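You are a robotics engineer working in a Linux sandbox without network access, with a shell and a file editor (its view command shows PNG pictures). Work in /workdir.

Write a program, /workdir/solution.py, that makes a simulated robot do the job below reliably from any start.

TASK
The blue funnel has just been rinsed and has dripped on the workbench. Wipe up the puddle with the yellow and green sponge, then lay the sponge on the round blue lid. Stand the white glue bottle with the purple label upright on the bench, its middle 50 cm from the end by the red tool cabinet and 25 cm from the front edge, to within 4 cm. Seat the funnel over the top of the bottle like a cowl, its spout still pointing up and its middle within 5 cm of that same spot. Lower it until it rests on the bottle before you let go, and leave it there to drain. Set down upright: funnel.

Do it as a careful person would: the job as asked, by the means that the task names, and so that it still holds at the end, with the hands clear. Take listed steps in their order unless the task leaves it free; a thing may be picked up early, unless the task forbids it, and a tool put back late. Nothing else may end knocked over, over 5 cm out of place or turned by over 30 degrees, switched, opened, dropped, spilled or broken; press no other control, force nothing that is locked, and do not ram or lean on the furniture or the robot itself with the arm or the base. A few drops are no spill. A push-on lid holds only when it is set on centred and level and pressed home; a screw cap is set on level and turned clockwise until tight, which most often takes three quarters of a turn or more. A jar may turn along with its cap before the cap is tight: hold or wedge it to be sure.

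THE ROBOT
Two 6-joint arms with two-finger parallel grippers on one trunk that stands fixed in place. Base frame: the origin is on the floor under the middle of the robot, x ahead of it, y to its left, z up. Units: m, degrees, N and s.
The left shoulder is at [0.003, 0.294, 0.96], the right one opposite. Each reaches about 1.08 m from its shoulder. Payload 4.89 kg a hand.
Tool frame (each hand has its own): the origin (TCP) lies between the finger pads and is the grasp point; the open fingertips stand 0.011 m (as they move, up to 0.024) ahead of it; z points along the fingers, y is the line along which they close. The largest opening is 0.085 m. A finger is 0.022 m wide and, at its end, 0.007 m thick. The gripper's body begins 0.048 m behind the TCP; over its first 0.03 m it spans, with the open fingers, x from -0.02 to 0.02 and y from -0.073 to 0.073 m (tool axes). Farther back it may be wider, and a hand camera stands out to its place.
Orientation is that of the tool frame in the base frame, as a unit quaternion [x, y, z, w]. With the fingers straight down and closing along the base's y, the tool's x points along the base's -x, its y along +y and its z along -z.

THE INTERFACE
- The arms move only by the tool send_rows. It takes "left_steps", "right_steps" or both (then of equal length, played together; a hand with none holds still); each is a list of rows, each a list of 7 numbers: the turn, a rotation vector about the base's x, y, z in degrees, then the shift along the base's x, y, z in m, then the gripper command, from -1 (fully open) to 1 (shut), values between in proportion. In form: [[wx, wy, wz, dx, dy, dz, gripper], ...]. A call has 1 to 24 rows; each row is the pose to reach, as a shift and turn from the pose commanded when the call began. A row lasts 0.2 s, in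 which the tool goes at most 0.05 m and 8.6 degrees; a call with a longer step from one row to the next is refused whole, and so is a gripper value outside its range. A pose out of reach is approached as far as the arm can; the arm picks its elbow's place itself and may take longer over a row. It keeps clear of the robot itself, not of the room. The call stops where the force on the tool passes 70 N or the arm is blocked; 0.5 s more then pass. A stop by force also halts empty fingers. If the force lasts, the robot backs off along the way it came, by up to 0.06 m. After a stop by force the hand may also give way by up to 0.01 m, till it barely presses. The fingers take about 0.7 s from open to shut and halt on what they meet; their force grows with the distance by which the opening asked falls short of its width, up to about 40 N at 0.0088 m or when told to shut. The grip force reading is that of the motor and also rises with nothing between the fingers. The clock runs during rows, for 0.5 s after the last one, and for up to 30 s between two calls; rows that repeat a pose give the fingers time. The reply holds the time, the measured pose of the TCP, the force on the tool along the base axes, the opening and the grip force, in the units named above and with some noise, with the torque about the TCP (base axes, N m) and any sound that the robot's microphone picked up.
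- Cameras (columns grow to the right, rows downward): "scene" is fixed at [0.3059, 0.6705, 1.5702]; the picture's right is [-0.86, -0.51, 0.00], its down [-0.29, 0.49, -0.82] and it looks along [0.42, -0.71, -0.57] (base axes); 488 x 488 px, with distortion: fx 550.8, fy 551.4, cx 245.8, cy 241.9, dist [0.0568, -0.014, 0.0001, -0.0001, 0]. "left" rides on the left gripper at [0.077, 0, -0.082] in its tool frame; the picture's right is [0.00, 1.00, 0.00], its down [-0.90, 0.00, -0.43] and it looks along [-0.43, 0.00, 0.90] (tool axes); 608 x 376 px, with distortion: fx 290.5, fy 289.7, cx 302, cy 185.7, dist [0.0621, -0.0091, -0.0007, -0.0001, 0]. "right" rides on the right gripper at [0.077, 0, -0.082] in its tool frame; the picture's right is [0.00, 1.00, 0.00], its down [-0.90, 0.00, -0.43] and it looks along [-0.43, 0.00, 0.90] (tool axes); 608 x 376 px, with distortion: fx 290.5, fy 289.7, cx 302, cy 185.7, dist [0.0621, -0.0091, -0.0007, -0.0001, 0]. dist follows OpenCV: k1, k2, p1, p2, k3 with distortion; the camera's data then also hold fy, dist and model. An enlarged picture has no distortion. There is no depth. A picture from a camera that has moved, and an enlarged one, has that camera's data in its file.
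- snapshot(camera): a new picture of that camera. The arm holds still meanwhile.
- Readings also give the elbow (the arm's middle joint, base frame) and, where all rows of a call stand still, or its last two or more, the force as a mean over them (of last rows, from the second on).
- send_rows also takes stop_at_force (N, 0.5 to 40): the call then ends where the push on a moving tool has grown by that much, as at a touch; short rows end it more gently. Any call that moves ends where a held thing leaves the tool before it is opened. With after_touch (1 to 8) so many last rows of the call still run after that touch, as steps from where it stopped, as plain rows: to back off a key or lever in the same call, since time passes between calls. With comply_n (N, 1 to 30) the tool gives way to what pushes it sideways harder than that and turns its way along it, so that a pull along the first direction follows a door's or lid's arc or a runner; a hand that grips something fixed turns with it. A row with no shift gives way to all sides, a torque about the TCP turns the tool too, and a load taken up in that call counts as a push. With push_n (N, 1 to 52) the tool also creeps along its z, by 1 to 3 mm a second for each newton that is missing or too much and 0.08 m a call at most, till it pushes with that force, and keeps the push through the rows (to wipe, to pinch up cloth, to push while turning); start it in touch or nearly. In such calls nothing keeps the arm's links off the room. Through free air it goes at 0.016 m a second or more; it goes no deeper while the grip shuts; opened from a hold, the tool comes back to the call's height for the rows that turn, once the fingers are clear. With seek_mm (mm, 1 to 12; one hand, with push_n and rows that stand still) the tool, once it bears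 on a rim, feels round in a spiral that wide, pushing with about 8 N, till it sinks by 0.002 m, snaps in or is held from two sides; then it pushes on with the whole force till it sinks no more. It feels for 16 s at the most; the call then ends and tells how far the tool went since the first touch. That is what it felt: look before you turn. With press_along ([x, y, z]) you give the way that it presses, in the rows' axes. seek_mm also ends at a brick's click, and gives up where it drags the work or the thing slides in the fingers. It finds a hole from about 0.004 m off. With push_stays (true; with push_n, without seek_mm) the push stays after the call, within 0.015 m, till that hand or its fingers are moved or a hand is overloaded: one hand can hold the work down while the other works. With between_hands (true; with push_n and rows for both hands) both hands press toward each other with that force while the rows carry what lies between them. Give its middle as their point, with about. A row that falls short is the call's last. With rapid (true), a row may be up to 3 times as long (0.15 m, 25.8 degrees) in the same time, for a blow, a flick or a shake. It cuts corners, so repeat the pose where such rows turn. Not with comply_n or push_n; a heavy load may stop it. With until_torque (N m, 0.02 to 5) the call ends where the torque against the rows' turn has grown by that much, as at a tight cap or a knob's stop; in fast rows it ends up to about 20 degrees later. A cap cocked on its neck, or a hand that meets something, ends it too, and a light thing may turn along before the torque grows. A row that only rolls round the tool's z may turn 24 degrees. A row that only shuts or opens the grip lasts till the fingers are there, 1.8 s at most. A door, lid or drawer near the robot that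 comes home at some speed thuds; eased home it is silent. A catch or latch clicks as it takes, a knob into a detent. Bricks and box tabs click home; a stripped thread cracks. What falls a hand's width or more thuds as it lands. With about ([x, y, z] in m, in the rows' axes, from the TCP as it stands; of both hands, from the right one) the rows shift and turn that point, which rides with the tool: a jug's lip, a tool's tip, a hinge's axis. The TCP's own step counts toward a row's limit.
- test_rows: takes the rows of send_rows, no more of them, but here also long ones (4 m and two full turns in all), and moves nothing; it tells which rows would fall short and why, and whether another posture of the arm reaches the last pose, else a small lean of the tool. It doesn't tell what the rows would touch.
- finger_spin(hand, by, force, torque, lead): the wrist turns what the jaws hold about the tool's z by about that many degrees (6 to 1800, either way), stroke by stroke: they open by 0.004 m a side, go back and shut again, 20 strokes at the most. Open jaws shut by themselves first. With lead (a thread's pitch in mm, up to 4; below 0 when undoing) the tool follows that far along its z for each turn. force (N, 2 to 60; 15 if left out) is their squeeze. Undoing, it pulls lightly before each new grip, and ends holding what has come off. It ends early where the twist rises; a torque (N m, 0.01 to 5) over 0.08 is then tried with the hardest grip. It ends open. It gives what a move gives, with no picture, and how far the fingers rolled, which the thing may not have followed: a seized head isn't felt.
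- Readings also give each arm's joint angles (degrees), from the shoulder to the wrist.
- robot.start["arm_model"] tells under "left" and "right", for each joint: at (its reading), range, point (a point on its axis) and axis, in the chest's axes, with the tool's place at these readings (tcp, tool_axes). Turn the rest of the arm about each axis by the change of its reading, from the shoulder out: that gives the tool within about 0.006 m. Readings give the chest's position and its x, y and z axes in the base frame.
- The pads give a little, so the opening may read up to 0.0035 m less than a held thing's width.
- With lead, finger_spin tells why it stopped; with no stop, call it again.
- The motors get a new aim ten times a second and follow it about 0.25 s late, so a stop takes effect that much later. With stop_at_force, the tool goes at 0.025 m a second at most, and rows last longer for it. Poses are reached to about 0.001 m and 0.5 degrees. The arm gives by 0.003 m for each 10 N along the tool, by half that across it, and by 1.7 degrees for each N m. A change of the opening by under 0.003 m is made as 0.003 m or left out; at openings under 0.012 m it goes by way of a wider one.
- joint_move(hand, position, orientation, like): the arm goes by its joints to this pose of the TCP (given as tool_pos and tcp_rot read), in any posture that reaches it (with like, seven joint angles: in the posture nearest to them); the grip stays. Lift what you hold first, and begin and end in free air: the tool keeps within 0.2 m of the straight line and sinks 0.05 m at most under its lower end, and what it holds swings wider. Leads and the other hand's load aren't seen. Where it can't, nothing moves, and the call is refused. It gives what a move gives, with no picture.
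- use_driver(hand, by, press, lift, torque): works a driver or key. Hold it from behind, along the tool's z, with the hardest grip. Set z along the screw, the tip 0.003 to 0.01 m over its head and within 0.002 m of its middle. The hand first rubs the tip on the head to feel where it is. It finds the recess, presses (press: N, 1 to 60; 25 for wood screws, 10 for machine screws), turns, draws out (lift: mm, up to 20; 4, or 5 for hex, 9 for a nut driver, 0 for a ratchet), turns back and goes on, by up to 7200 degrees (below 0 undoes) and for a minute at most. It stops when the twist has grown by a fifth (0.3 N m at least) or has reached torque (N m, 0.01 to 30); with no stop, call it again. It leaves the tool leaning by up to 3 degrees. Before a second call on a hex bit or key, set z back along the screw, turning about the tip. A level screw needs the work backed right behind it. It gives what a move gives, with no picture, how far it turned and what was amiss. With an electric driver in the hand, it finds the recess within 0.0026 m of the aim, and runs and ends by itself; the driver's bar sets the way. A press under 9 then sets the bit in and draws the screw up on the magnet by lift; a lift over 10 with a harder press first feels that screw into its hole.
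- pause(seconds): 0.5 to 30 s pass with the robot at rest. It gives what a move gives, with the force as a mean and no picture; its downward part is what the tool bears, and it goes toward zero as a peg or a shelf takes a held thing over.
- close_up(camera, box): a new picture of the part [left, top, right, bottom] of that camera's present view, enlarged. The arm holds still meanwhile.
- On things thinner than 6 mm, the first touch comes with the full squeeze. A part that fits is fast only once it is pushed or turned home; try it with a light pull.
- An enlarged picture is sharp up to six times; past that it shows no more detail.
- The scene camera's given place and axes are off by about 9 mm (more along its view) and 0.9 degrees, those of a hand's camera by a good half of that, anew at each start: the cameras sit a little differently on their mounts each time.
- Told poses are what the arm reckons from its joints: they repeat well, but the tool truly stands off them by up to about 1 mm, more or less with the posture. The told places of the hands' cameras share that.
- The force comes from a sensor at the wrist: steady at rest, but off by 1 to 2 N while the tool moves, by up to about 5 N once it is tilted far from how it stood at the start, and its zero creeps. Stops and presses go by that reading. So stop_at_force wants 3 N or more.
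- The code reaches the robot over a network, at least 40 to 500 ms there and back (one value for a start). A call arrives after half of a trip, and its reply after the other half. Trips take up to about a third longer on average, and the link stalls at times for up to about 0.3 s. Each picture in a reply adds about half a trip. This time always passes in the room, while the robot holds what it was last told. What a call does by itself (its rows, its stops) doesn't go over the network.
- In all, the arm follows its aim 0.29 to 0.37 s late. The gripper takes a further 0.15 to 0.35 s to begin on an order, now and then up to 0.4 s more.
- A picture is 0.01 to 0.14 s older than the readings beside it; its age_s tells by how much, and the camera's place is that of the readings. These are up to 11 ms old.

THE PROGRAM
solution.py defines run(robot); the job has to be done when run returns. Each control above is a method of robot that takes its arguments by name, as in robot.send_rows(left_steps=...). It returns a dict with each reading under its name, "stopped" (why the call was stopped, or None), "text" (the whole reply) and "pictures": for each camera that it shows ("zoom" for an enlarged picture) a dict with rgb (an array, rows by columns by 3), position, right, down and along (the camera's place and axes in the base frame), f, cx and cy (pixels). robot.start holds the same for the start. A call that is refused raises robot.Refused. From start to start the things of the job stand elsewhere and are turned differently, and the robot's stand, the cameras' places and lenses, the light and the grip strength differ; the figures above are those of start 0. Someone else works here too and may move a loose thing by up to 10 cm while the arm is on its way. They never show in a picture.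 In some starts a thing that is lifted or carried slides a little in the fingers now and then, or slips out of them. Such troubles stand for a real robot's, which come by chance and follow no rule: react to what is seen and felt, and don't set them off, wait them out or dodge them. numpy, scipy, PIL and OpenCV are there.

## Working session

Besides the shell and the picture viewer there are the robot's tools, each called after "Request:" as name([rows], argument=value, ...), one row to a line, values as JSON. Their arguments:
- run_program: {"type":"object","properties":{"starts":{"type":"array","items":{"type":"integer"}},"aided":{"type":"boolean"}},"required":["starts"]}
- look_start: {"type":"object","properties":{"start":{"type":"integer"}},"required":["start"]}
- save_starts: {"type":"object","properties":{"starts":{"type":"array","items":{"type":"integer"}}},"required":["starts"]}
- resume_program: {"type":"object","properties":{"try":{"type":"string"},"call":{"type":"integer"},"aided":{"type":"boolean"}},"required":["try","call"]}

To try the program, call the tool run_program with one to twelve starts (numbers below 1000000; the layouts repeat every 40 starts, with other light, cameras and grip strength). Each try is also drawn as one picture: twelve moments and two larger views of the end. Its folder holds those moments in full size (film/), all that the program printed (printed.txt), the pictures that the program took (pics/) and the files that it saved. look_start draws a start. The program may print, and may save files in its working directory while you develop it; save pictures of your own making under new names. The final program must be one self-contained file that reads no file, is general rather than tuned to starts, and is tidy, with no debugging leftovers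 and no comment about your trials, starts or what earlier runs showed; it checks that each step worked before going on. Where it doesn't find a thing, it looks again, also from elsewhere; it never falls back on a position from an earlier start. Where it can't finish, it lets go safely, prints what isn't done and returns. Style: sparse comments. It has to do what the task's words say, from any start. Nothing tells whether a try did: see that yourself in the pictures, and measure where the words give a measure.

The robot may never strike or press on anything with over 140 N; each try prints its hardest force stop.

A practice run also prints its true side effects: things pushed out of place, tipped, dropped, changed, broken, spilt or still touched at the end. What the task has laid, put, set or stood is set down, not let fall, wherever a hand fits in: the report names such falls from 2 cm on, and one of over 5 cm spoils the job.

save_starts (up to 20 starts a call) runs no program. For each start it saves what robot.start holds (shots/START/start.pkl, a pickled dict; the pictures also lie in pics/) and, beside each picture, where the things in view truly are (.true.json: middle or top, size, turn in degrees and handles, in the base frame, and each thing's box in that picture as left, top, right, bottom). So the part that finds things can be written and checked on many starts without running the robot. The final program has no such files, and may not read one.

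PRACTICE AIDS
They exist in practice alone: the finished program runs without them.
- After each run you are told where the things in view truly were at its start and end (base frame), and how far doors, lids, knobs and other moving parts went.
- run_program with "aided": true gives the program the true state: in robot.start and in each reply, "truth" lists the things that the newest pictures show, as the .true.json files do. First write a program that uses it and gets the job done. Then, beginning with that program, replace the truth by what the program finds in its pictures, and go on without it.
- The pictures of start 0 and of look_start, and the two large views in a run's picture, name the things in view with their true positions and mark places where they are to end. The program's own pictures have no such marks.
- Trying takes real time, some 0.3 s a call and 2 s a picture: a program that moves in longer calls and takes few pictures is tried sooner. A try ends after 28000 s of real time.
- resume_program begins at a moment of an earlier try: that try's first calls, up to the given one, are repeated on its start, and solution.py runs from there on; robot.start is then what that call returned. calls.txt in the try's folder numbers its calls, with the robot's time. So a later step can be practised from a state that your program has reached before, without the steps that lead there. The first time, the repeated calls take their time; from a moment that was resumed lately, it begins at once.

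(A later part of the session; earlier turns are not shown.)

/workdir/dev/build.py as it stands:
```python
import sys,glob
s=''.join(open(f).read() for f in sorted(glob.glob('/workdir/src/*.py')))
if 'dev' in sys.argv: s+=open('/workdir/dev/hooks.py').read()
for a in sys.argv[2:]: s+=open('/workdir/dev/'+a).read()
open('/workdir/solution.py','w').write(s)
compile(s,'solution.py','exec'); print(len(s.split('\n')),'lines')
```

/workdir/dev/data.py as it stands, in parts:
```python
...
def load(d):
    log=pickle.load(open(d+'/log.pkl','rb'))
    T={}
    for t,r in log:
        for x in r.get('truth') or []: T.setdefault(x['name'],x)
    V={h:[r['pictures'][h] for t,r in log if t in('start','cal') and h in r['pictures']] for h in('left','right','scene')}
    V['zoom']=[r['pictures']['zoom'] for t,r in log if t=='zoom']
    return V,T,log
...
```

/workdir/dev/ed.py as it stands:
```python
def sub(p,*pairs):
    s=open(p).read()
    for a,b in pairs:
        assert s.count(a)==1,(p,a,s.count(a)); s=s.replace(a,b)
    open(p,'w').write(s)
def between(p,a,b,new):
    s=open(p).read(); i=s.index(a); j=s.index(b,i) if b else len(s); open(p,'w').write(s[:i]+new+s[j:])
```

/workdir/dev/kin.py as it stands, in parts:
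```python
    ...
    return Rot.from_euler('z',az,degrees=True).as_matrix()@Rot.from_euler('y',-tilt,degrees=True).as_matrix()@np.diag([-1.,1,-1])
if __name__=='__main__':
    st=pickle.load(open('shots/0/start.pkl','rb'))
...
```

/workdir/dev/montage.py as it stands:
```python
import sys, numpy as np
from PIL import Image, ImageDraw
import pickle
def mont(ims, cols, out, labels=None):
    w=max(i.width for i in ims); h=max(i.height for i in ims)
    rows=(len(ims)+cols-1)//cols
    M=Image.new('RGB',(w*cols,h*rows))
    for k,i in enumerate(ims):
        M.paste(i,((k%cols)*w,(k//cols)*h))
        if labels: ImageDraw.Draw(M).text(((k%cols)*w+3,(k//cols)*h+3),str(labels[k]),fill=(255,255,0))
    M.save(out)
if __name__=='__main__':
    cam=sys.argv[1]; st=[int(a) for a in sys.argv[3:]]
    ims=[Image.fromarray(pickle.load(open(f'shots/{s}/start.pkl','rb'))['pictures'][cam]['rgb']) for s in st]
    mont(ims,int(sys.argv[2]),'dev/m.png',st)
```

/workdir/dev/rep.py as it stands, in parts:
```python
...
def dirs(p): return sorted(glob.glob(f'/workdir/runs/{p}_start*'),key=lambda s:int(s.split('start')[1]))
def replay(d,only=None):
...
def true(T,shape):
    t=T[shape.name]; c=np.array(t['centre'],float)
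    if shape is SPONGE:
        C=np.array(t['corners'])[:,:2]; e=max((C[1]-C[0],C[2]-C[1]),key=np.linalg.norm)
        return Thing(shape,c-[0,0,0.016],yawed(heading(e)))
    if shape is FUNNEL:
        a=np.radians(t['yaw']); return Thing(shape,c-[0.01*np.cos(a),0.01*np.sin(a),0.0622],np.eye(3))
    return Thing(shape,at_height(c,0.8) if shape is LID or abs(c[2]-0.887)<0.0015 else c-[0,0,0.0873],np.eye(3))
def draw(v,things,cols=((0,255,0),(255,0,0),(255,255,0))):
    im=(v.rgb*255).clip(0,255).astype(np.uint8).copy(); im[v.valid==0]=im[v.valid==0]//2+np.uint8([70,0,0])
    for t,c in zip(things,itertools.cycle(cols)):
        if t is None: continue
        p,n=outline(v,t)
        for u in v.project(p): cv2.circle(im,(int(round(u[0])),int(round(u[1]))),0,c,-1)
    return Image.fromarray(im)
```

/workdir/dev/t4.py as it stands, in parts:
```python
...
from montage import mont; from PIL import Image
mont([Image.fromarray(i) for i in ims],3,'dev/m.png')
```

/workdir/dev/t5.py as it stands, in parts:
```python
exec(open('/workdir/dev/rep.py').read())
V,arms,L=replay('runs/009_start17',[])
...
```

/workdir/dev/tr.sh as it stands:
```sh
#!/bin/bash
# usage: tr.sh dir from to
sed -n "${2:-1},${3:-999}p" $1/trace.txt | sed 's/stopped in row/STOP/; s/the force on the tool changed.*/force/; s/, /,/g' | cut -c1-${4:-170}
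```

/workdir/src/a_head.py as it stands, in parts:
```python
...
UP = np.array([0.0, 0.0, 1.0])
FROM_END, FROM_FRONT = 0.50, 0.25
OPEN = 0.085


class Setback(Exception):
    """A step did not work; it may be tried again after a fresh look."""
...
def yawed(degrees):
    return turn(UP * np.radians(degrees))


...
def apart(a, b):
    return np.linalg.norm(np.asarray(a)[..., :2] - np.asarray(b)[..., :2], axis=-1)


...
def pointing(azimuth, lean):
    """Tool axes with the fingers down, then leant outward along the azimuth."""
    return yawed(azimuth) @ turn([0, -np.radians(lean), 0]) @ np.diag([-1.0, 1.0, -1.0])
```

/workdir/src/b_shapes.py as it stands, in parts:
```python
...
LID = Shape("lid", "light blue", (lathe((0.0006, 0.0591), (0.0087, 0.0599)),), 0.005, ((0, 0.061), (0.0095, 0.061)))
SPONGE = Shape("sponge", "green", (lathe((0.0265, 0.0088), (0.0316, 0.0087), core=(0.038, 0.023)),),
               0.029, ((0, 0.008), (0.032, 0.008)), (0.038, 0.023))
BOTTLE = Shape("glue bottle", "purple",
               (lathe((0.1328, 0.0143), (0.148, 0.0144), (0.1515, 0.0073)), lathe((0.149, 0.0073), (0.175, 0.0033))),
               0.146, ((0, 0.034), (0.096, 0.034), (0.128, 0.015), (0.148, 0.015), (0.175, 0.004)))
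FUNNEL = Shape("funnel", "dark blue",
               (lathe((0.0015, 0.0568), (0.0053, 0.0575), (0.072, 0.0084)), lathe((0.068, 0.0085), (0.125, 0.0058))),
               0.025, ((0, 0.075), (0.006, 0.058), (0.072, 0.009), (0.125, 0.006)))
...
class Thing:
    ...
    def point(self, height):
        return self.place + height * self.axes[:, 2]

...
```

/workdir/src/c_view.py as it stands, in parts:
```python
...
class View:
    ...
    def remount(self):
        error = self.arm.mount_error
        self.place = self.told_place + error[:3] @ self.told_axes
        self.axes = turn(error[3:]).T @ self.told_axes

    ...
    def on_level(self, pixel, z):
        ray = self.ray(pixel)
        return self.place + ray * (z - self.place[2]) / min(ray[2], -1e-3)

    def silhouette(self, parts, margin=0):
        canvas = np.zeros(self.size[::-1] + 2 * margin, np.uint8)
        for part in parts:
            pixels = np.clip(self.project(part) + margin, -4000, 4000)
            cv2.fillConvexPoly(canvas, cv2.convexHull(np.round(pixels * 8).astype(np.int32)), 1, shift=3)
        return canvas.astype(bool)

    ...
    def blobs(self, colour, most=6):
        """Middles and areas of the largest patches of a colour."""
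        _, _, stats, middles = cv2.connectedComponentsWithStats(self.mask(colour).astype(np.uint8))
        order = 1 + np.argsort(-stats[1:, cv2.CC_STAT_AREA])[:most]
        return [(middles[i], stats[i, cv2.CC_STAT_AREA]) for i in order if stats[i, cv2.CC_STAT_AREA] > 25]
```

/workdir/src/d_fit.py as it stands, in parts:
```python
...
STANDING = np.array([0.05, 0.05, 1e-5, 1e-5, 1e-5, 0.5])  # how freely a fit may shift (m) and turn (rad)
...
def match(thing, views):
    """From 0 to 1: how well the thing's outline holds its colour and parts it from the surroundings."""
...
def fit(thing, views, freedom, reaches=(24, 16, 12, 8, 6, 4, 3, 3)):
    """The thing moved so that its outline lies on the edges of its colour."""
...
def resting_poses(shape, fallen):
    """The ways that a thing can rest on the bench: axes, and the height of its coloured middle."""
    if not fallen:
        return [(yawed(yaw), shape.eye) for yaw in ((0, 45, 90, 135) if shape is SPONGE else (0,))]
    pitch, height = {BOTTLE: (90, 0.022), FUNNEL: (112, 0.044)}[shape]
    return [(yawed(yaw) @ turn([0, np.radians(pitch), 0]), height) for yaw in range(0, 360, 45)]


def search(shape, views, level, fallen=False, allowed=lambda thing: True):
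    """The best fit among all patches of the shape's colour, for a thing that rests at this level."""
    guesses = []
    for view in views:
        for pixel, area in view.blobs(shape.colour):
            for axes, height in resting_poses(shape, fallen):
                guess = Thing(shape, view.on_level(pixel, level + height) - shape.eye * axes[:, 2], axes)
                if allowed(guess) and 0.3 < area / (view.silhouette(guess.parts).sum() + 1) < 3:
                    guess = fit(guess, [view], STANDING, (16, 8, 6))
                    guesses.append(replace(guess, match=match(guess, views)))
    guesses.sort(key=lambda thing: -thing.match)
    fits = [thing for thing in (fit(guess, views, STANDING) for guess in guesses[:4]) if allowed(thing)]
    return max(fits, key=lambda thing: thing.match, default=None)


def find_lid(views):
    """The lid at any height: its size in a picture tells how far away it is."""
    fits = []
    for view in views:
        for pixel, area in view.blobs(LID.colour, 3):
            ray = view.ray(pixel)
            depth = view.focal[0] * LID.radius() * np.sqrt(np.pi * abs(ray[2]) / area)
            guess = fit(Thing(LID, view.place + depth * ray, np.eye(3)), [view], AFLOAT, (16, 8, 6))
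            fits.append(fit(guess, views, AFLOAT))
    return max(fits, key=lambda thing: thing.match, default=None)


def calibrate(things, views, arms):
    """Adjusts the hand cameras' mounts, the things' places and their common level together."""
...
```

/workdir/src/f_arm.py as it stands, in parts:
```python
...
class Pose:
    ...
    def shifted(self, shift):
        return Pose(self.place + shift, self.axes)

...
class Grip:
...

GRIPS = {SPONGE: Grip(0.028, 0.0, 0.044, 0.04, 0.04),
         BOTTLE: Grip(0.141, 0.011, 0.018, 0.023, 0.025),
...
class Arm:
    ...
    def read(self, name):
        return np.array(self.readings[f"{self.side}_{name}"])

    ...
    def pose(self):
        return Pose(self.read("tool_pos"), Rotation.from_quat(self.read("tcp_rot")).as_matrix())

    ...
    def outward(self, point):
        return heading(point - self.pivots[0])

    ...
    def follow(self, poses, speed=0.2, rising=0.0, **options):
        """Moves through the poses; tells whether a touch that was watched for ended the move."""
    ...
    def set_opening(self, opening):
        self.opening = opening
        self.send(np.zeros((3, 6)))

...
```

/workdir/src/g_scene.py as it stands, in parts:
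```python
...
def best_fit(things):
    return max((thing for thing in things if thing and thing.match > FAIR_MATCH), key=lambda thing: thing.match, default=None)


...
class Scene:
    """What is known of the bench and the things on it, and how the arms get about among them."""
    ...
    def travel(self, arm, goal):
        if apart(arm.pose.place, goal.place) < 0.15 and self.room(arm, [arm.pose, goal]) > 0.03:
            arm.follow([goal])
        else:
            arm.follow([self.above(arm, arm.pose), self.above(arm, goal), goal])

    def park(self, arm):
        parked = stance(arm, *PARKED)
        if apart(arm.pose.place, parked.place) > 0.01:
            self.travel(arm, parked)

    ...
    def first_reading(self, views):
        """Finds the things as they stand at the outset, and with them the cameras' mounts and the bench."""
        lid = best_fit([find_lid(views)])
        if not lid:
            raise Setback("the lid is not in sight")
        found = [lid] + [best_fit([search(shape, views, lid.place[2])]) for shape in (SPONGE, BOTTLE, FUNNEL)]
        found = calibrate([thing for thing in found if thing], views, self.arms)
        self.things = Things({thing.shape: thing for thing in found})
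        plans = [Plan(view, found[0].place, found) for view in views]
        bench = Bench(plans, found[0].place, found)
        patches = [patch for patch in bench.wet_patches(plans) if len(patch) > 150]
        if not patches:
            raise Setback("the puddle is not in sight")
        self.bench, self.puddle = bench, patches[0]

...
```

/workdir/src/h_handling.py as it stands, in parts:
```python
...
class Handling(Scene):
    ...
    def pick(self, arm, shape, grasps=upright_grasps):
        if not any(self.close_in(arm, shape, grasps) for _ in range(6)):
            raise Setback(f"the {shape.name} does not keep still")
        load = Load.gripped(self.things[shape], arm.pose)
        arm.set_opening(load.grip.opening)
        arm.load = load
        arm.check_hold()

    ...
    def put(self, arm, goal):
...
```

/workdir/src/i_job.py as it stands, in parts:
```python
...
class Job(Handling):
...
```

```bash
cd /workdir && cat > dev/t6.py <<'EOF'
exec(open('/workdir/dev/rep.py').read())
import sys
def first_views(d):
    V,arms,L=replay(d,only=set(range(0,19)))
    for a in arms.values(): a.mount_error=np.zeros(6)
    vs=list(V.values())
    for v in vs: v.remount()
    return vs,arms,L
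if __name__=='__main__':
  for d in ['runs/010_start11','runs/010_start6']:
    vs,arms,L=first_views(d); T=vs[-1].T
    lid=find_lid(vs); print(d,lid.place*1000,lid.match,true(T,LID).place*1000)
    ts=true(T,SPONGE); print('true sponge',ts.place*1000, match(ts,vs), [round(match(ts,[v]),2) for v in vs]); f=fit(ts,vs,STANDING); print(' fitted',f.place*1000,f.match)
    s=search(SPONGE,vs,lid.place[2]); print(' found',s.place*1000,s.match,[round(match(s,[v]),2) for v in vs])
    ims=[draw(v,[f,s]) for v in vs]
    mont(ims,4,'dev/m.png' if '11' in d else 'dev/m2.png')
    print({h:np.round(L['mount'][h]*1000,1) for h in L['mount']})
EOF
python dev/t6.py; python - <<'EOF'
import json,glob,numpy as np
R={}
for f in glob.glob('/workdir/shots/*/pics/*.true.json')+glob.glob('/workdir/shots/*/*.true.json'):
    t=json.load(open(f)); t=t if isinstance(t,list) else t.get('things',t)
    for x in t: R.setdefault(x['name'],[]).append(x.get('centre') or x.get('top') or [0,0,0])
for k,v in R.items(): v=np.array(v); print(k,len(v),v.min(0),v.max(0))
EOF
```

```text
runs/010_start11 [ 745.1 -338.4  806.3] 0.6643308087085814 [ 740. -330.  800.]
true sponge [ 897. -148.  800.] 0.14826157877899887 [np.float64(0.02), np.float64(0.0), np.float64(0.2), np.float64(0.55), np.float64(0.0), np.float64(0.01), np.float64(0.15), np.float64(0.0), np.float64(0.18), np.float64(0.13)]
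 fitted [ 912.3 -155.1  800. ] 0.5418303811263753
 found [ 902.6 -157.8  806.3] 0.516788899654811 [np.float64(0.85), np.float64(0.0), np.float64(0.42), np.float64(0.38), np.float64(0.91), np.float64(0.92), np.float64(0.27), np.float64(0.0), np.float64(0.31), np.float64(0.0)]
{'left': array([-4.7, -9. , -1.2, -0.4, -7. , -1.9]), 'right': array([ 5.9, -4.2,  0.7,  4.7,  4.1, -4. ])}
runs/010_start6 [ 741.2 -379.6  802. ] 0.7608635684067923 [ 740. -380.  800.]
true sponge [ 901. -310.  800.] 0.6120583656289239 [np.float64(0.87), np.float64(0.18), np.float64(0.81), np.float64(0.73), np.float64(0.49), np.float64(0.95), np.float64(0.31), np.float64(0.0), np.float64(0.44), np.float64(0.0)]
 fitted [ 899.2 -311.7  800. ] 0.5796861365697333
 found [1162.3 -197.3  802. ] 0.6588552543808344 [np.float64(0.76), np.float64(0.0), np.float64(0.62), np.float64(0.0), np.float64(0.79), np.float64(0.0), np.float64(0.77), np.float64(0.0), np.float64(0.62), np.float64(0.0)]
{'left': array([  2.1,  -3.8,   1.3,  -3.5,   7.7, -10.4]), 'right': array([ 0.6, -2.8, -7.8, -0.6,  1.3, -5.5])}
sponge 60 [ 0.765 -0.31   0.816] [0.902 0.016 0.816]
lid 60 [ 0.64  -0.38   0.805] [ 0.74  -0.28   0.805]
glue bottle 60 [0.569 0.252 0.887] [0.792 0.384 0.888]
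arms' mounting strip 60 [0.625 0.4   0.8  ] [0.725 0.5   0.8  ]
funnel 60 [ 0.552 -0.025  0.862] [0.795 0.313 0.862]
```

View /workdir/dev/m.png

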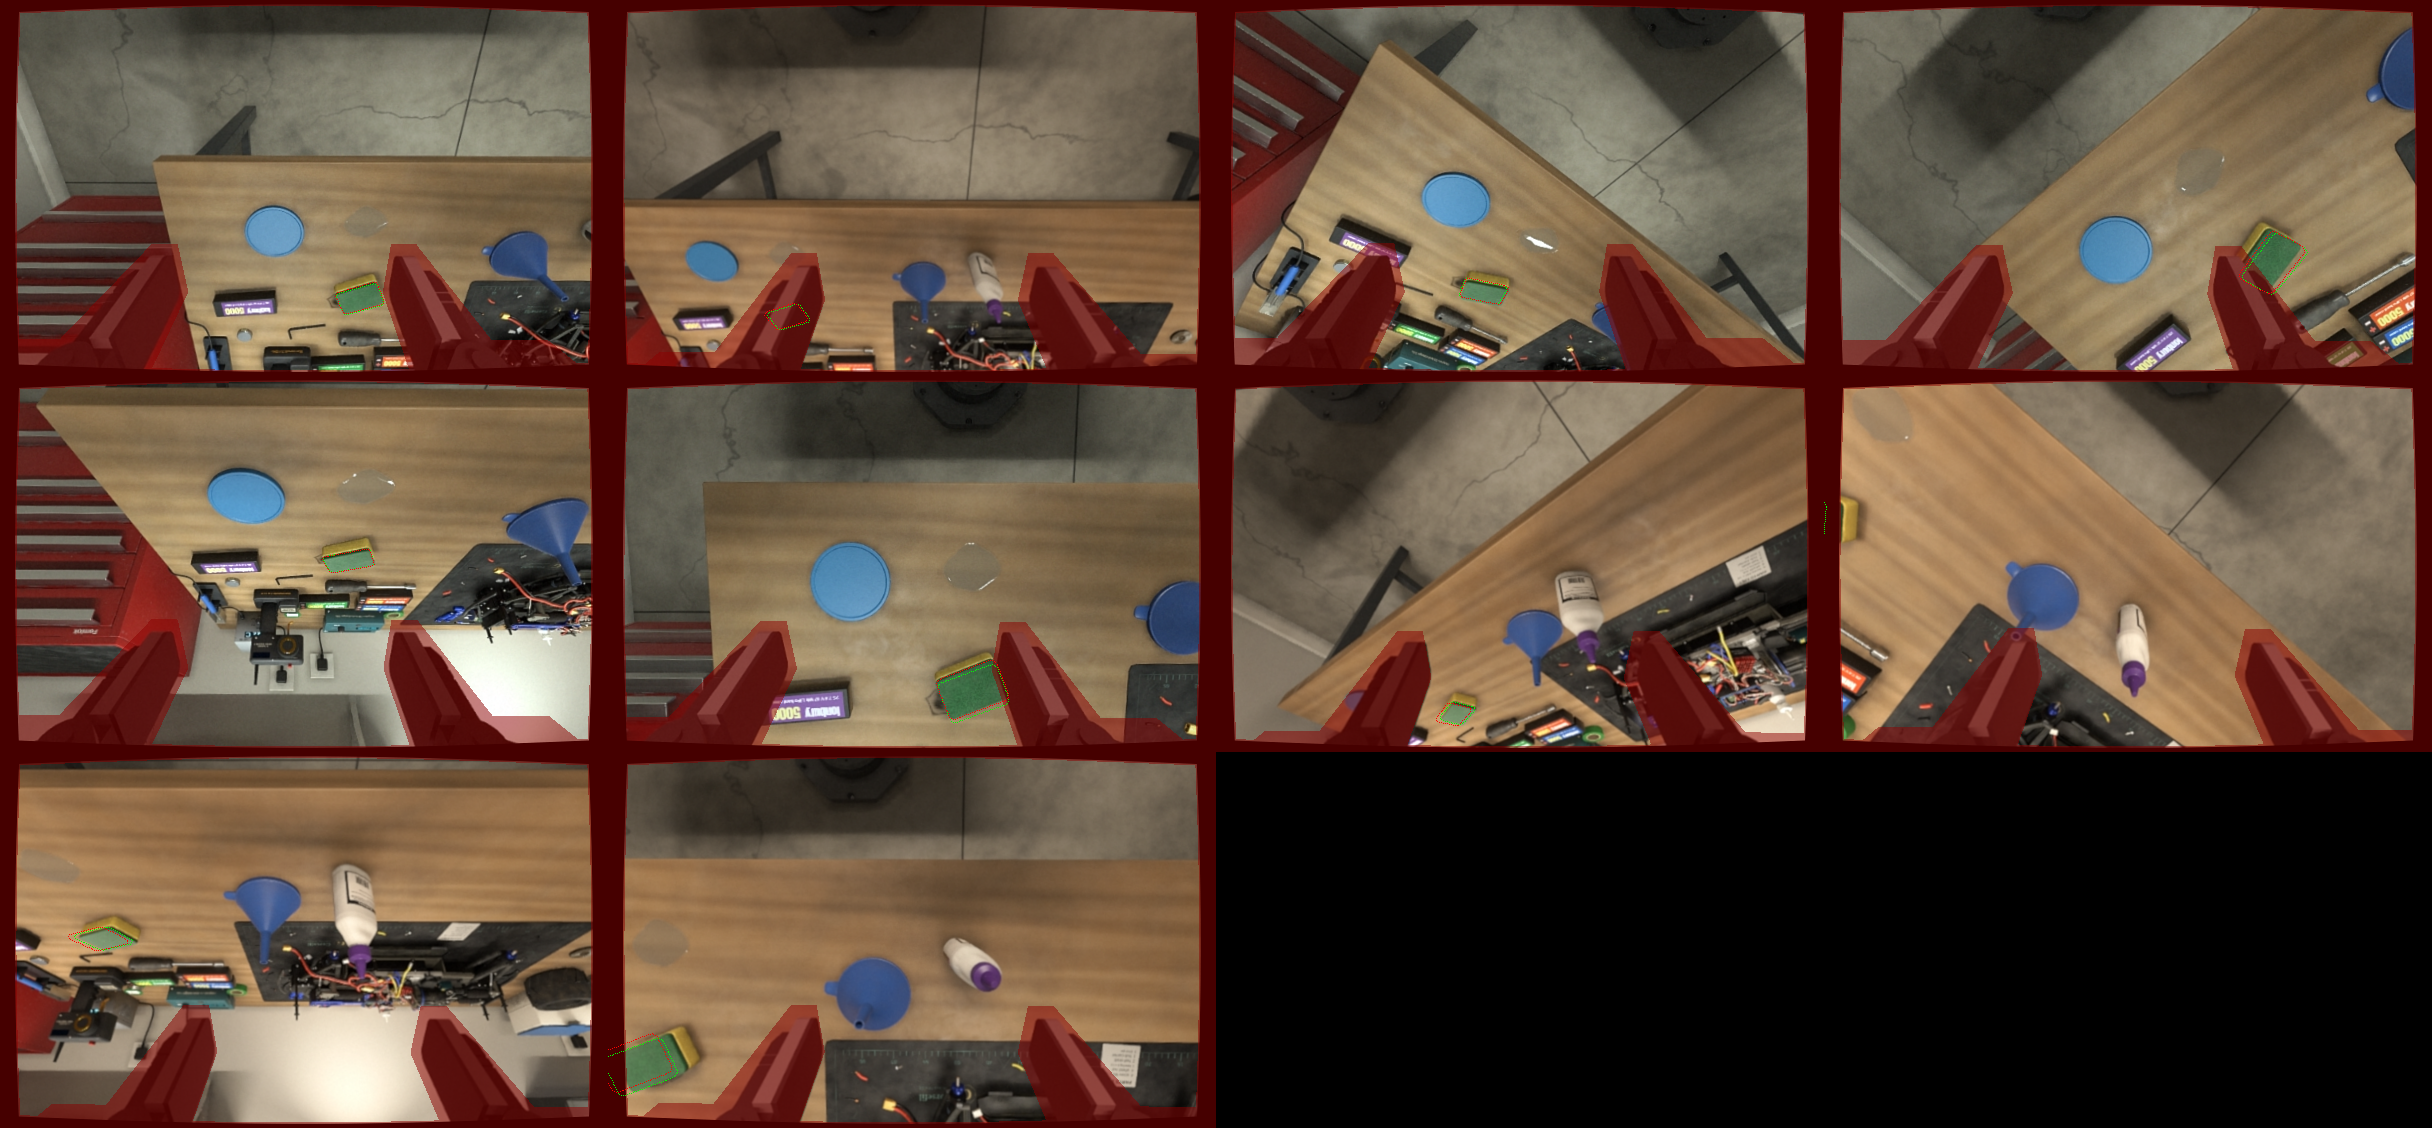

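```bash
cd /workdir && python - <<'EOF'
exec(open('dev/ed.py').read())
between('src/d_fit.py','def search(','def find_lid','''def search(shape, views, level, fallen=False, allowed=lambda thing: thing.place[0] < REACH):
    """The best fit among all patches of the shape's colour, for a thing that rests at this level."""
    guesses = []
    for view in views:
        for pixel, area in view.blobs(shape.colour):
            for axes, height in resting_poses(shape, fallen):
                guess = Thing(shape, view.on_level(pixel, level + height) - shape.eye * axes[:, 2], axes)
                if allowed(guess) and 0.3 < area / (view.silhouette(guess.parts).sum() + 1) < 3:
                    guess = fit(guess, [view], STANDING, (16, 8, 6))
                    guesses.append(replace(guess, match=match(guess, views)))
    chosen = []
    for guess in sorted(guesses, key=lambda thing: -thing.match):
        if sum(apart(guess.point(shape.eye), other.point(shape.eye)) < 0.05 for other in chosen) < 3:
            chosen.append(guess)
    fits = [thing for thing in (fit(guess, views, STANDING) for guess in chosen[:7]) if allowed(thing)]
    return max(fits, key=lambda thing: thing.match, default=None)


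''')
sub('src/a_head.py',('OPEN = 0.085\n','OPEN = 0.085\nREACH = 1.05\n'))
sub('src/g_scene.py',('''        found = [lid] + [best_fit([search(shape, views, lid.place[2])]) for shape in (SPONGE, BOTTLE, FUNNEL)]
        found = calibrate([thing for thing in found if thing], views, self.arms)
''','''        found = [lid]
        # The small things are easier to tell from clutter once the large ones have set the cameras right.
        for shapes in ((FUNNEL,), (FUNNEL, BOTTLE, SPONGE)):
            fits = [best_fit([search(shape, views, found[0].place[2])]) for shape in shapes]
            found = calibrate([found[0], *filter(None, fits)], views, self.arms)
'''))
EOF
cat > dev/t7.py <<'EOF'
exec(open('/workdir/dev/rep.py').read())
import sys
def first_views(d):
    V,arms,L=replay(d,only=set(range(0,19)))
    for a in arms.values(): a.mount_error=np.zeros(6)
    vs=list(V.values())
    for v in vs: v.remount()
    return vs,arms,L
for d in [d for p in sys.argv[1:] for d in dirs(p)]:
    vs,arms,L=first_views(d); T=vs[-1].T; t0=time.time()
    s=Scene.__new__(Scene); s.arms=list(arms.values()); s.bench=None
    try: s.first_reading(vs)
    except Setback as e: print(d,e); continue
    out=[]
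    for sh in (LID,SPONGE,BOTTLE,FUNNEL):
        t=s.things.get(sh)
        out.append('%s %.2f'%(np.round((t.place-true(T,sh).place)[:2]*1000,1),match(t,vs)) if t else 'MISSING')
    print(d[-11:],*out,'z %.1f'%(s.bench.level*1000-800),'spot',(s.bench.spot-true(T,LID).place-[0.1,0.28,0])[:2]*1000,'pud',len(s.puddle),'t%.1f'%(time.time()-t0))
EOF
(python dev/t7.py 007 008 009 > /tmp/a.txt &  python dev/t7.py 010 >/tmp/b.txt; wait); cat /tmp/a.txt /tmp/b.txt
```

```text
/007_start0 [ 1.  -0.7] 0.92 [-0.4  0.2] 0.76 [-1.1 -0.4] 0.80 [-0.2 -0.5] 0.87 z 1.3 spot [-3.  -1.7] pud 1112 t9.5
/008_start0 [ 1.  -0.7] 0.92 [-0.4  0.2] 0.78 [-1.  0.] 0.79 [-0.2 -0.3] 0.87 z 1.2 spot [-1.  -0.6] pud 1107 t8.8
/008_start1 [0.1 0.9] 0.92 [-0.6  0.9] 0.85 [-0.7  1.4] 0.87 [-0.5  1.4] 0.86 z -0.2 spot [-0.9  3.9] pud 1124 t10.9
/008_start2 [0.1 1.2] 0.92 [-0.4  1.2] 0.77 [0.6 0.6] 0.75 [1.  0.7] 0.84 z 0.8 spot [-2.9  2.2] pud 1143 t8.6
/009_start4 [1.5 0.7] 0.92 [-0.9  1.2] 0.72 [-1.3 -0.6] 0.75 [-0.1 -0. ] 0.79 z 0.3 spot [-1.5  1.7] pud 1115 t9.7
/009_start8 [1.7 0.5] 0.92 [ 0.7 -0.1] 0.82 [ 1.5 -0.5] 0.71 [1.1 0.6] 0.86 z 0.1 spot [-0.3  2.5] pud 1133 t9.0
009_start11 [ 0.6 -0.7] 0.92 [ 0.2 -0.8] 0.79 [0.8 0.3] 0.71 [0.7 0.2] 0.82 z 1.2 spot [-2.4 -0.6] pud 1118 t8.2
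009_start12 [1.  1.9] 0.90 [0.3 1.6] 0.81 [-0.7  0.2] 0.83 [ 0.2 -0.6] 0.82 z 0.6 spot [-0.   0.1] pud 1124 t8.2
009_start13 [0.  0.3] 0.92 [-1.7  0.6] 0.82 [-1.8 -0.2] 0.79 [-1.7 -0.3] 0.85 z 0.3 spot [-3.   0.3] pud 1098 t8.9
009_start16 [ 0.1 -1.1] 0.91 [-0.6 -0.5] 0.82 [ 0.3 -0.3] 0.80 [-0.2 -1.2] 0.86 z 0.4 spot [-2.9 -0.1] pud 1121 t9.1
009_start17 [0.6 0.2] 0.91 [ 0.3 -0.1] 0.66 [0.4 0.6] 0.70 [0.6 0.5] 0.75 z 1.5 spot [0.  1.2] pud 1100 t8.1
/010_start3 [-1.4  0.4] 0.91 [-1.8 -0.6] 0.87 [-0.8 -1.1] 0.79 [-1. -1.] 0.85 z -0.8 spot [-2.4  4.4] pud 1105 t9.6
/010_start5 [ 0.1 -0. ] 0.91 [-1.4  0.4] 0.80 [-1.4 -0.2] 0.71 [-1.3 -0.4] 0.78 z 0.2 spot [-2.9  3. ] pud 1118 t9.0
/010_start6 [-0.3 -0.3] 0.92 [-1.5 -0.1] 0.78 [-1.  -0.6] 0.74 [-0.5 -0.6] 0.81 z 0.2 spot [-4.3  0.7] pud 1126 t9.0
/010_start7 [-0.4  1.1] 0.91 [-1.1  1.1] 0.77 [-1.6  1.2] 0.77 [-0.4  1.5] 0.78 z 0.2 spot [-3.4  4.1] pud 1107 t9.2
010_start11 [ 0.7 -0.8] 0.92 [ 0.5 -0.9] 0.78 [1.2 0.3] 0.71 [1.1 0.2] 0.82 z 1.2 spot [-2.3 -1.6] pud 1119 t9.0
010_start17 [0.4 0.2] 0.91 [ 0.1 -0.1] 0.65 [0.2 0.5] 0.68 [0.3 0.4] 0.76 z 1.0 spot [-2.6  1.2] pud 1097 t8.9
```

```bash
cd /workdir && grep -n "SETBACK" runs/010_start3/trace.txt; dev/tr.sh runs/010_start3 20 75 200
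```

```text
40:   ! SETBACK in lower : the sponge is not in the fingers
   = wet_patches [([0.618,-0.096],1106)]
   = first_reading lid [638.6,-279.7,799.3] tilt 0.0 m 0.82; sponge [793.2,-9.7,799.3] tilt 0.0 m 0.62; glue bottle [740.1,376.9,799.3] tilt 0.0 m 0.63; funnel [702.9,253.2,799.3] tilt 0.0 m 0.74 spot
   > wipe
   > pick right sponge
   > close_in right sponge 
 19   40.9 r 18 [792.3,-9.5,928.0] F [0.2,0.0,0.1] w 0.0853 0.0 | S[795,-9,816] G[741,378,887]0 F[694,255,862]0 
 20 snap right
   = sight sponge [793.8,-8.7,799.3] tilt 0.0 m 0.95
 21   44.0 r 11 [794.2,-8.9,877.0] F [0.3,0.3,0.2] w 0.0853 0.1 | S[795,-9,816] G[741,378,887]0 F[694,255,862]0 
 22 snap right
   = sight sponge [793.0,-8.3,799.3] tilt 0.0 m 0.95
 23   46.8 r 10 [793.3,-9.2,827.1] F [0.0,0.0,0.0] w 0.0853 0.1 | S[795,-9,816] G[741,378,887]0 F[694,255,862]0 
 24 snap right
   = sight sponge [792.8,-7.7,799.1] tilt 0.0 m 0.95
 25   47.9 r 1 [793.8,-7.7,826.1] F [0.3,0.0,0.2] w 0.0853 0.0 | S[795,-9,816] G[741,378,887]0 F[694,255,862]0 
 26   49.8 r 3 [793.6,-8.0,828.8] F [0.7,0.0,3.2] w 0.0456 7.3 | S[796,-9,816] G[741,378,887]0 F[694,255,862]0 
   > carry right [ 0.633 -0.144  0.799] 
 27   55.3 r 24 [659.5,-110.0,864.5] F [-0.1,-0.1,0.1] w 0.044 7.1 | S[662,-109,848] G[741,378,887]0 F[694,255,862]0 
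 28   57.4 r 7 [634.4,-143.2,866.9] F [0.6,0.4,-0.3] w 0.044 6.2 | S[637,-142,850] G[741,378,887]0 F[694,255,862]0 
 29   60.0 r 12 [634.0,-143.6,832.2] F [0.3,0.7,2.3] w 0.0372 9.5 | S[636,-143,817] G[741,378,887]0 F[694,255,862]0 STOP 10 (right hand): force
   ! SETBACK in lower : the sponge is not in the fingers
   > free_hands
 30   61.9 r 3 [633.8,-143.5,831.4] F [0.2,-0.1,0.0] w 0.0853 0.0 | S[636,-143,816] G[741,378,887]0 F[694,255,862]0 
 31   63.1 r 3 [633.6,-143.5,871.8] F [0.8,-0.2,-0.4] w 0.0853 0.0 | S[636,-143,816] G[741,378,887]0 F[694,255,862]0 
 32   66.4 r 13 [450.2,-379.7,1179.6] F [0.4,0.2,-0.4] w 0.0853 0.1 | S[636,-143,816] G[741,378,887]0 F[694,255,862]0 
   > take_stock
 33   68.3 r 6 [500.4,-400.5,1150.4] F [0.2,0.1,0.0] w 0.0853 0.1 | S[636,-143,816] G[741,378,887]0 F[694,255,862]0 
 34 snap right
 35   71.5 r 12 [619.8,-219.8,1149.3] F [0.4,-0.4,0.4] w 0.0853 0.0 | S[636,-143,816] G[741,378,887]0 F[694,255,862]0 
 36 snap right
 37   74.1 r 9 [499.6,-249.3,1100.3] F [-0.4,-0.3,-0.4] w 0.0853 0.1 | S[636,-143,816] G[741,378,887]0 F[694,255,862]0 
 38 snap right
 39   76.6 r 8 [719.1,-250.5,1141.0] F [0.1,0.0,0.4] w 0.0853 0.0 | S[636,-143,816] G[741,378,887]0 F[694,255,862]0 
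 40 snap right
 41   79.0 r 8 [451.4,-379.9,1178.1] F [0.7,0.1,-0.1] w 0.0853 0.0 | S[636,-143,816] G[741,378,887]0 F[694,255,862]0 
 42   80.8 l 6 [499.6,399.7,1150.0] F [0.1,0.3,0.4] w 0.0853 0.1 | S[636,-143,816] G[741,378,887]0 F[694,255,862]0 
 43 snap left
 44   84.1 l 12 [619.6,220.3,1150.1] F [-0.3,0.3,0.7] w 0.0853 0.1 | S[636,-143,816] G[741,378,887]0 F[694,255,862]0 
 45 snap left
 46   86.8 l 9 [500.3,250.4,1100.1] F [0.2,1.1,1.0] w 0.0853 0.1 | S[636,-143,816] G[741,378,887]0 F[694,255,862]0 
 47 snap left
 48   89.2 l 8 [719.6,249.7,1140.1] F [-0.8,-1.7,0.2] w 0.0853 0.1 | S[636,-143,816] G[741,378,887]0 F[694,255,862]0 
 49 snap left
 50   91.8 l 8 [450.5,380.0,1179.3] F [-0.1,-0.1,0.7] w 0.0853 0.0 | S[636,-143,816] G[741,378,887]0 F[694,255,862]0 
   = new_reading lid [638.6,-279.6,799.3] tilt 0.0 m 0.91; sponge [634.4,-143.4,799.3] tilt 0.0 m 0.88; funnel [702.8,253.1,800.6] tilt 0.3 m 0.85; glue bottle [740.4,376.9,799.3] tilt 0.0 m 0.80 spot
   > wipe
   > pick right sponge
   > close_in right sponge 
 51   98.5 r 13 [634.5,-143.8,927.0] F [0.4,-0.2,0.2] w 0.0853 0.2 | S[636,-143,816] G[741,378,887]0 F[694,255,862]0 
 52 snap right
   = sight sponge [633.2,-144.2,799.3] tilt 0.0 m 0.88
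 53  101.4 r 10 [632.3,-144.0,877.9] F [0.6,0.6,0.1] w 0.0853 0.0 | S[636,-143,816] G[741,378,887]0 F[694,255,862]0 
 54 snap right
   = sight sponge [632.8,-144.4,799.3] tilt 0.0 m 0.94
 55  104.5 r 11 [634.0,-144.0,826.5] F [0.5,0.0,0.7] w 0.0853 0.1 | S[636,-143,816] G[741,378,887]0 F[694,255,862]0 
 56 snap right
```

```bash
cd /workdir && for d in runs/008_* runs/009_* runs/010_*; do echo -n "${d#runs/}: "; grep " r " $d/trace.txt | grep -v "w 0.08" | sed 's/.* w \([0-9.]*\) \([0-9.-]*\) .*/\1\/\2/' | sed 's/0\.0//' | tr '\n' ' '; echo; done; dev/tr.sh runs/010_start5 34 62 200
```

```text
008_start0: 464/7.0 46/5.6 46/6.5 46/6.4 46/6.3 464/7.4 46/7.7 46/5.7 46/5.3 46/5.8 46/6.5 46/7.1 
008_start1: 461/7.4 455/6.5 455/6.0 455/6.0 455/6.8 461/7.4 461/7.3 455/5.8 455/6.2 455/6.3 455/6.8 455/7.6 
008_start2: 452/7.2 447/5.7 447/5.8 452/6.6 452/7.1 452/7.6 452/7.5 447/6.1 447/6.4 452/6.5 452/6.8 452/6.9 
009_start11: 465/7.2 468/5.7 465/6.5 465/6.0 468/6.5 468/7.1 468/7.4 459/6.0 459/5.7 465/6.3 465/6.5 465/6.3 
009_start12: 465/7.8 456/5.9 459/6.8 459/7.2 465/8.0 465/7.7 456/5.9 456/5.8 459/6.1 459/6.6 459/7.9 459/6.9 
009_start13: 467/7.2 461/6.3 461/5.9 464/6.6 464/7.0 464/6.7 467/7.6 467/7.5 461/5.6 461/5.9 464/5.8 464/6.9 464/6.6 
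009_start16: 467/7.1 461/6.6 461/5.7 461/6.3 464/6.7 464/7.4 467/8.1 467/6.7 461/5.5 461/5.7 461/6.0 464/6.5 464/6.6 
009_start17: 468/7.3 464/5.9 464/6.0 464/6.6 468/7.3 468/7.0 468/7.3 464/6.2 464/5.9 464/5.6 468/7.0 468/6.9 468/7.2 
009_start4: 456/7.3 453/6.2 453/6.6 453/6.7 456/7.4 456/7.0 456/7.9 456/7.6 453/6.4 453/5.6 453/6.6 456/7.1 456/7.3 456/7.1 
009_start8: 456/7.6 452/5.7 452/6.3 456/6.3 456/6.6 456/7.3 456/7.8 452/5.9 452/5.8 456/6.1 456/6.2 456/6.8 
010_start11: 471/7.0 465/5.9 468/6.5 468/5.8 471/7.4 471/7.5 465/5.7 465/5.9 468/6.2 468/6.8 468/7.0 
010_start17: 468/6.9 464/6.1 464/5.7 464/6.6 468/6.4 468/6.6 468/7.2 468/7.7 464/5.9 464/5.3 464/6.9 468/6.6 468/6.8 
010_start3: 456/7.3 44/7.1 44/6.2 372/9.5 46/7.3 456/6.3 456/6.5 46/6.5 46/7.3 46/7.8 456/6.1 456/5.8 46/6.8 46/7.3 46/7.0 
010_start5: 466/7.1 459/6.3 459/6.0 462/6.4 462/6.7 462/7.9 462/7.1 459/6.0 459/6.2 459/6.6 462/6.5 462/6.7 
010_start6: 461/7.0 456/5.9 456/6.1 456/7.1 461/6.8 461/6.9 461/7.6 461/7.0 456/6.0 456/5.8 456/6.6 461/6.7 461/7.1 
010_start7: 46/7.4 456/5.7 456/5.8 46/6.2 46/7.5 46/8.2 46/7.3 456/6.2 456/5.7 46/6.8 46/7.0 46/6.7 
 25   53.0 r 1 [872.2,-81.6,828.7] F [0.0,0.3,0.0] w 0.0851 0.1 | S[873,-82,816] G[626,317,887]0 F[605,166,862]0 
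 26   55.2 r 3 [872.6,-81.6,831.1] F [0.0,-0.2,3.7] w 0.0466 7.1 | S[873,-82,816] G[626,317,887]0 F[605,166,862]0 
   > carry right [ 0.679 -0.195  0.8  ] 
 27   61.0 r 24 [729.4,-156.5,865.5] F [0.0,0.2,0.2] w 0.0459 6.3 | S[731,-156,847] G[626,317,887]0 F[605,166,862]0 
 28   63.6 r 9 [678.8,-195.0,868.0] F [0.4,0.0,0.2] w 0.0459 6.0 | S[680,-194,849] G[626,317,887]0 F[605,166,862]0 
 29   66.3 r 11 [679.7,-194.8,832.8] F [-0.3,-0.2,1.5] w 0.0462 6.4 | S[680,-194,816] G[626,317,887]0 F[605,166,862]0 STOP 10 (right hand): force
 30   67.6 r 4 [679.7,-194.6,832.2] F [-0.1,0.2,2.6] w 0.0462 6.7 | S[680,-194,816] G[626,317,887]0 F[605,166,862]0 STOP 3 (right hand): force
   = lower 3.8 mm
 31   73.3 r 24 [675.9,-186.1,828.7] F [2.6,-2.5,5.0] w 0.0462 7.9 | S[678,-187,816] G[626,317,887]0 F[605,166,862]0 
 32   78.0 r 19 [696.1,-184.9,828.4] F [-1.7,3.5,5.9] w 0.0462 7.1 | S[696,-183,816] G[626,317,887]0 F[605,166,862]0 
   > carry right [ 0.69 -0.33  0.81]
 33   83.0 r 20 [689.9,-331.2,866.3] F [0.2,0.3,0.1] w 0.0459 6.0 | S[691,-331,848] G[626,317,887]0 F[605,166,862]0 
 34   86.6 l 14 [620.3,-25.3,1080.5] F [-0.8,0.7,-0.4] w 0.0851 0.1 | S[691,-331,848] G[626,317,887]0 F[605,166,862]0 
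 35 snap left
 36   88.9 l 5 [566.8,-65.1,1079.9] F [1.2,0.7,-0.3] w 0.0851 0.1 | S[691,-331,847] G[626,317,887]0 F[605,166,862]0 
 37 snap left
 38   91.2 l 5 [540.0,-128.2,1080.1] F [0.6,1.5,0.8] w 0.0851 0.0 | S[691,-331,847] G[626,317,887]0 F[605,166,862]0 
 39 snap left
   = wet_patches []
   = sight lid [689.1,-331.2,800.2] tilt 0.0 m 0.60
 40   96.8 l 16 [449.8,380.4,1180.5] F [0.2,1.1,0.5] w 0.0851 0.1 | S[691,-331,847] G[626,317,887]0 F[605,166,862]0 
   > lay_sponge
   > carry right [ 0.689 -0.331  0.81 ]
 41   98.3 r 3 [689.7,-331.7,868.3] F [-0.3,-0.1,-0.1] w 0.0459 6.2 | S[691,-331,850] G[626,317,887]0 F[605,166,862]0 
 42  100.6 r 10 [689.2,-331.2,843.2] F [-0.2,0.1,1.4] w 0.0459 6.6 | S[690,-331,826] G[626,317,887]0 F[605,166,862]0 STOP 8 (right hand): force
 43  102.0 r 5 [689.4,-331.5,841.9] F [-0.6,0.4,2.2] w 0.0462 6.5 | S[690,-331,826] G[626,317,887]0 F[605,166,862]0 STOP 3 (right hand): force
   = lower 4.0 mm
   > let_go right 
 44  103.0 r 1 [689.3,-331.4,841.9] F [-0.2,0.2,2.4] w 0.0462 6.7 | S[690,-331,826] G[626,317,887]0 F[605,166,862]0 
```

```bash
cd /workdir && grep -h -B2 "not in the fingers" runs/00[5-9]_*/trace.txt runs/010_*/trace.txt | cut -c1-210 | head -50; grep -h " r .* w 0\.04[0-5]" runs/00[3-6]*/trace.txt 2>/dev/null | head
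```

```text
   > carry left [ 0.838 -0.05   0.801]
 57  117.7 l 24 [707.7, 306.3, 976.3] F [-0.7, 1.9, 2.2] w 0.0183 0.2 | S[741,-329,826] G[732,312,889]5 F[795,174,862]0 stopped in row 6 (left hand): the held thing left the tool; the commanded pose is now the 
   ! SETBACK in carry : the glue bottle is not in the fingers
--
   > carry left [ 0.836 -0.05   0.89 ]
149  290.1 l 24 [802.1, 80.3, 982.8] F [-0.1, 1.0, -0.9] w 0.0 15.8 | S[741,-329,826] G[836,-51,887]0 F[802,83,862]0 stopped in row 19 (left hand): the held thing left the tool; the commanded pose is now the
   ! SETBACK in carry : the funnel is not in the fingers
--
   > carry left [ 0.79  -0.05   0.801]
 57  124.7 l 24 [762.6, 186.1, 974.2] F [-1.6, -0.7, -0.1] w 0.0179 0.1 | S[689,-332,826] G[783,226,890]9 F[603,242,862]0 stopped in row 17 (left hand): the held thing left the tool; the commanded pose is now t
   ! SETBACK in carry : the glue bottle is not in the fingers
--
 57  118.0 l 24 [672.6, 212.2, 973.7] F [0.8, 0.9, -4.9] w 0.0291 41.9 | S[641,-281,826] G[677,211,913]0 F[557,121,862]0 
 58  123.7 l 24 [733.4, 15.9, 975.0] F [1.2, 0.8, 0.5] w 0.0208 8.5 | S[641,-281,826] G[745,8,889]5 F[557,121,862]0 
   ! SETBACK in carry : the glue bottle is not in the fingers
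--
   > carry left [ 0.837 -0.051  0.801]
 74  150.3 l 24 [652.5, 206.3, 978.6] F [-0.7, 1.7, 1.1] w 0.0183 0.1 | S[742,-330,826] G[661,221,891]12 F[795,174,862]0 stopped in row 20 (left hand): the held thing left the tool; the commanded pose is now th
   ! SETBACK in carry : the glue bottle is not in the fingers
--
   > carry left [ 0.837 -0.051  0.801]
104  201.6 l 24 [652.4, 209.5, 978.6] F [-0.4, 1.2, 0.9] w 0.0183 0.1 | S[742,-330,826] G[661,222,890]11 F[795,174,862]0 stopped in row 7 (left hand): the held thing left the tool; the commanded pose is now the
   ! SETBACK in carry : the glue bottle is not in the fingers
--
 28   57.4 r 7 [634.4, -143.2, 866.9] F [0.6, 0.4, -0.3] w 0.044 6.2 | S[637,-142,850] G[741,378,887]0 F[694,255,862]0 
 29   60.0 r 12 [634.0, -143.6, 832.2] F [0.3, 0.7, 2.3] w 0.0372 9.5 | S[636,-143,817] G[741,378,887]0 F[694,255,862]0 stopped in row 10 (right hand): the force on the tool changed by as much as was asked; the
   ! SETBACK in lower : the sponge is not in the fingers
--
   > carry left [ 0.787 -0.096  0.8  ]
 57  115.3 l 24 [708.7, 188.9, 976.7] F [1.6, 4.0, 0.1] w 0.0184 0.1 | S[689,-379,826] G[737,195,889]6 F[757,54,862]0 stopped in row 17 (left hand): the held thing left the tool; the commanded pose is now the
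   ! SETBACK in carry : the glue bottle is not in the fingers
--
   > carry left [ 0.788 -0.094  0.89 ]
109  208.9 l 10 [767.5, 29.6, 1097.9] F [1.9, 4.0, 1.0] w 0.0 27.1 | S[689,-379,826] G[788,-96,887]0 F[740,22,863]0 stopped in row 10 (left hand): the held thing left the tool; the commanded pose is now the hea
   ! SETBACK in carry : the funnel is not in the fingers
```

```bash
cd /workdir && python - <<'EOF'
exec(open('dev/ed.py').read())
sub('src/f_arm.py',('Grip(0.028, 0.0, 0.044, 0.04, 0.04)','Grip(0.028, 0.0, 0.041, 0.03, 0.04)'))
EOF
cat > dev/mis1.py <<'EOF'

def MISCHIEF(spy):
    """Skips the wipe; carries a thing somewhere and pushes it over."""
    key = int(round(spy.start['left_tool_pos'][0] * 1e4))
    kind, ang, where = PLAN.get(key) or PLAN[None]
    print('key', key, kind, ang, where)
    work = Job.work; state = []
    Job.wiped = lambda j: j.bench is not None
    Job.sponge_laid = lambda j: True
    def w(j):
        if state: return work(j)
        state.append(1); j.puddle = None; arm = j.left
        shape = BOTTLE if kind == 'bottle' else FUNNEL
        if where is not None:
            j.pick(arm, shape); j.put(arm, j.bench.spot + [where[0], where[1], 0]); j.park(arm)
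        if kind in ('bottle', 'funnel'):
            t = j.things[shape]; d = yawed(ang) @ [1, 0, 0]; h = 0.142 if shape is BOTTLE else 0.115
            ax = pointing(arm.outward(t.place), 10); arm.set_opening(0.0)
            p = Pose(t.point(h + 0.015) - 0.045 * d, ax); j.travel(arm, p)
            arm.follow([p.shifted(d * (0.115 if shape is BOTTLE else 0.16) - (0 if shape is BOTTLE else 0.0) * UP)], 0.05)
            arm.follow([arm.pose.shifted(0.1 * UP)]); spy.pause(seconds=2)
        raise Setback('mischief done')
    Job.work = w
EOF
python - <<'EOF'
import pickle
for s in range(20):
    p=pickle.load(open(f'/workdir/shots/{s}/start.pkl','rb')); import json,glob
    T={t['name']:t['centre'] for f in glob.glob(f'/workdir/shots/{s}/**/*.true.json',recursive=True) for t in (lambda j: j if isinstance(j,list) else j.get('things'))(json.load(open(f)))}
    print(s,int(round(p['left_tool_pos'][0]*1e4)),'spot',[round(T['lid'][0]+.1,2),round(T['lid'][1]+.28,2)],'B',T['glue bottle'][:2],'F',T['funnel'][:2],'S',T['sponge'][:2])
EOF
```

```text
Traceback (most recent call last):
  File "<stdin>", line 4, in <module>
KeyError: 'centre'
```

```bash
cd /workdir && python - <<'EOF'
import pickle,json,glob
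for s in range(20):
    p=pickle.load(open(f'/workdir/shots/{s}/start.pkl','rb'))
    T={t['name']:t.get('centre') for f in glob.glob(f'/workdir/shots/{s}/**/*.true.json',recursive=True) for t in (lambda j: j if isinstance(j,list) else j.get('things'))(json.load(open(f)))}
    print(s,int(round(p['left_tool_pos'][0]*1e4)),'spot',[round(T['lid'][0]+.1,2),round(T['lid'][1]+.28,2)],'B',T['glue bottle'][:2],'F',T['funnel'][:2],'S',T['sponge'][:2])
EOF
```

```text
0 3629 spot [0.79, -0.05] B [0.78, 0.336] F [0.764, 0.13] S [0.86, -0.125]
1 4506 spot [0.74, -0.1] B [0.569, 0.252] F [0.627, 0.083] S [0.803, -0.09]
2 3539 spot [0.79, 0.0] B [0.787, 0.357] F [0.665, 0.313] S [0.902, -0.178]
3 4869 spot [0.74, 0.0] B [0.741, 0.378] F [0.694, 0.255] S [0.795, -0.009]
4 3754 spot [0.74, -0.1] B [0.654, 0.285] F [0.601, 0.064] S [0.858, -0.074]
5 3644 spot [0.79, -0.05] B [0.626, 0.317] F [0.605, 0.166] S [0.873, -0.082]
6 4527 spot [0.84, -0.1] B [0.747, 0.258] F [0.695, -0.025] S [0.901, -0.31]
7 3761 spot [0.79, -0.1] B [0.792, 0.261] F [0.757, 0.054] S [0.823, -0.306]
8 4284 spot [0.74, 0.0] B [0.598, 0.364] F [0.557, 0.121] S [0.809, 0.016]
9 4479 spot [0.74, 0.0] B [0.693, 0.365] F [0.714, 0.122] S [0.839, -0.114]
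10 4565 spot [0.79, -0.05] B [0.639, 0.31] F [0.755, 0.175] S [0.822, -0.24]
11 3530 spot [0.84, -0.05] B [0.736, 0.321] F [0.795, 0.174] S [0.897, -0.148]
12 5003 spot [0.79, -0.05] B [0.766, 0.316] F [0.603, 0.242] S [0.813, -0.138]
13 3711 spot [0.74, -0.05] B [0.732, 0.333] F [0.59, 0.115] S [0.866, -0.056]
14 5075 spot [0.74, 0.0] B [0.571, 0.364] F [0.552, 0.092] S [0.84, -0.042]
15 4494 spot [0.74, -0.1] B [0.639, 0.254] F [0.644, 0.101] S [0.792, -0.114]
16 4515 spot [0.79, -0.05] B [0.77, 0.318] F [0.651, 0.071] S [0.823, -0.094]
17 5050 spot [0.79, 0.0] B [0.762, 0.384] F [0.632, 0.241] S [0.827, 0.006]
18 3511 spot [0.79, -0.05] B [0.779, 0.33] F [0.642, 0.126] S [0.819, -0.005]
19 4453 spot [0.74, -0.05] B [0.621, 0.311] F [0.591, 0.047] S [0.765, -0.077]
```

```bash
cd /workdir && cat > dev/plan.py <<'EOF'

PLAN = {3754: ('bottle', -90, (0, 0)), 4565: ('bottle', 10, None), 3761: ('bottle', 170, (0, 0)), 4494: ('funnel', -40, None), None: ('bottle', -90, None)}
EOF
python dev/build.py dev mis1.py plan.py
```

```text
1379 lines
```

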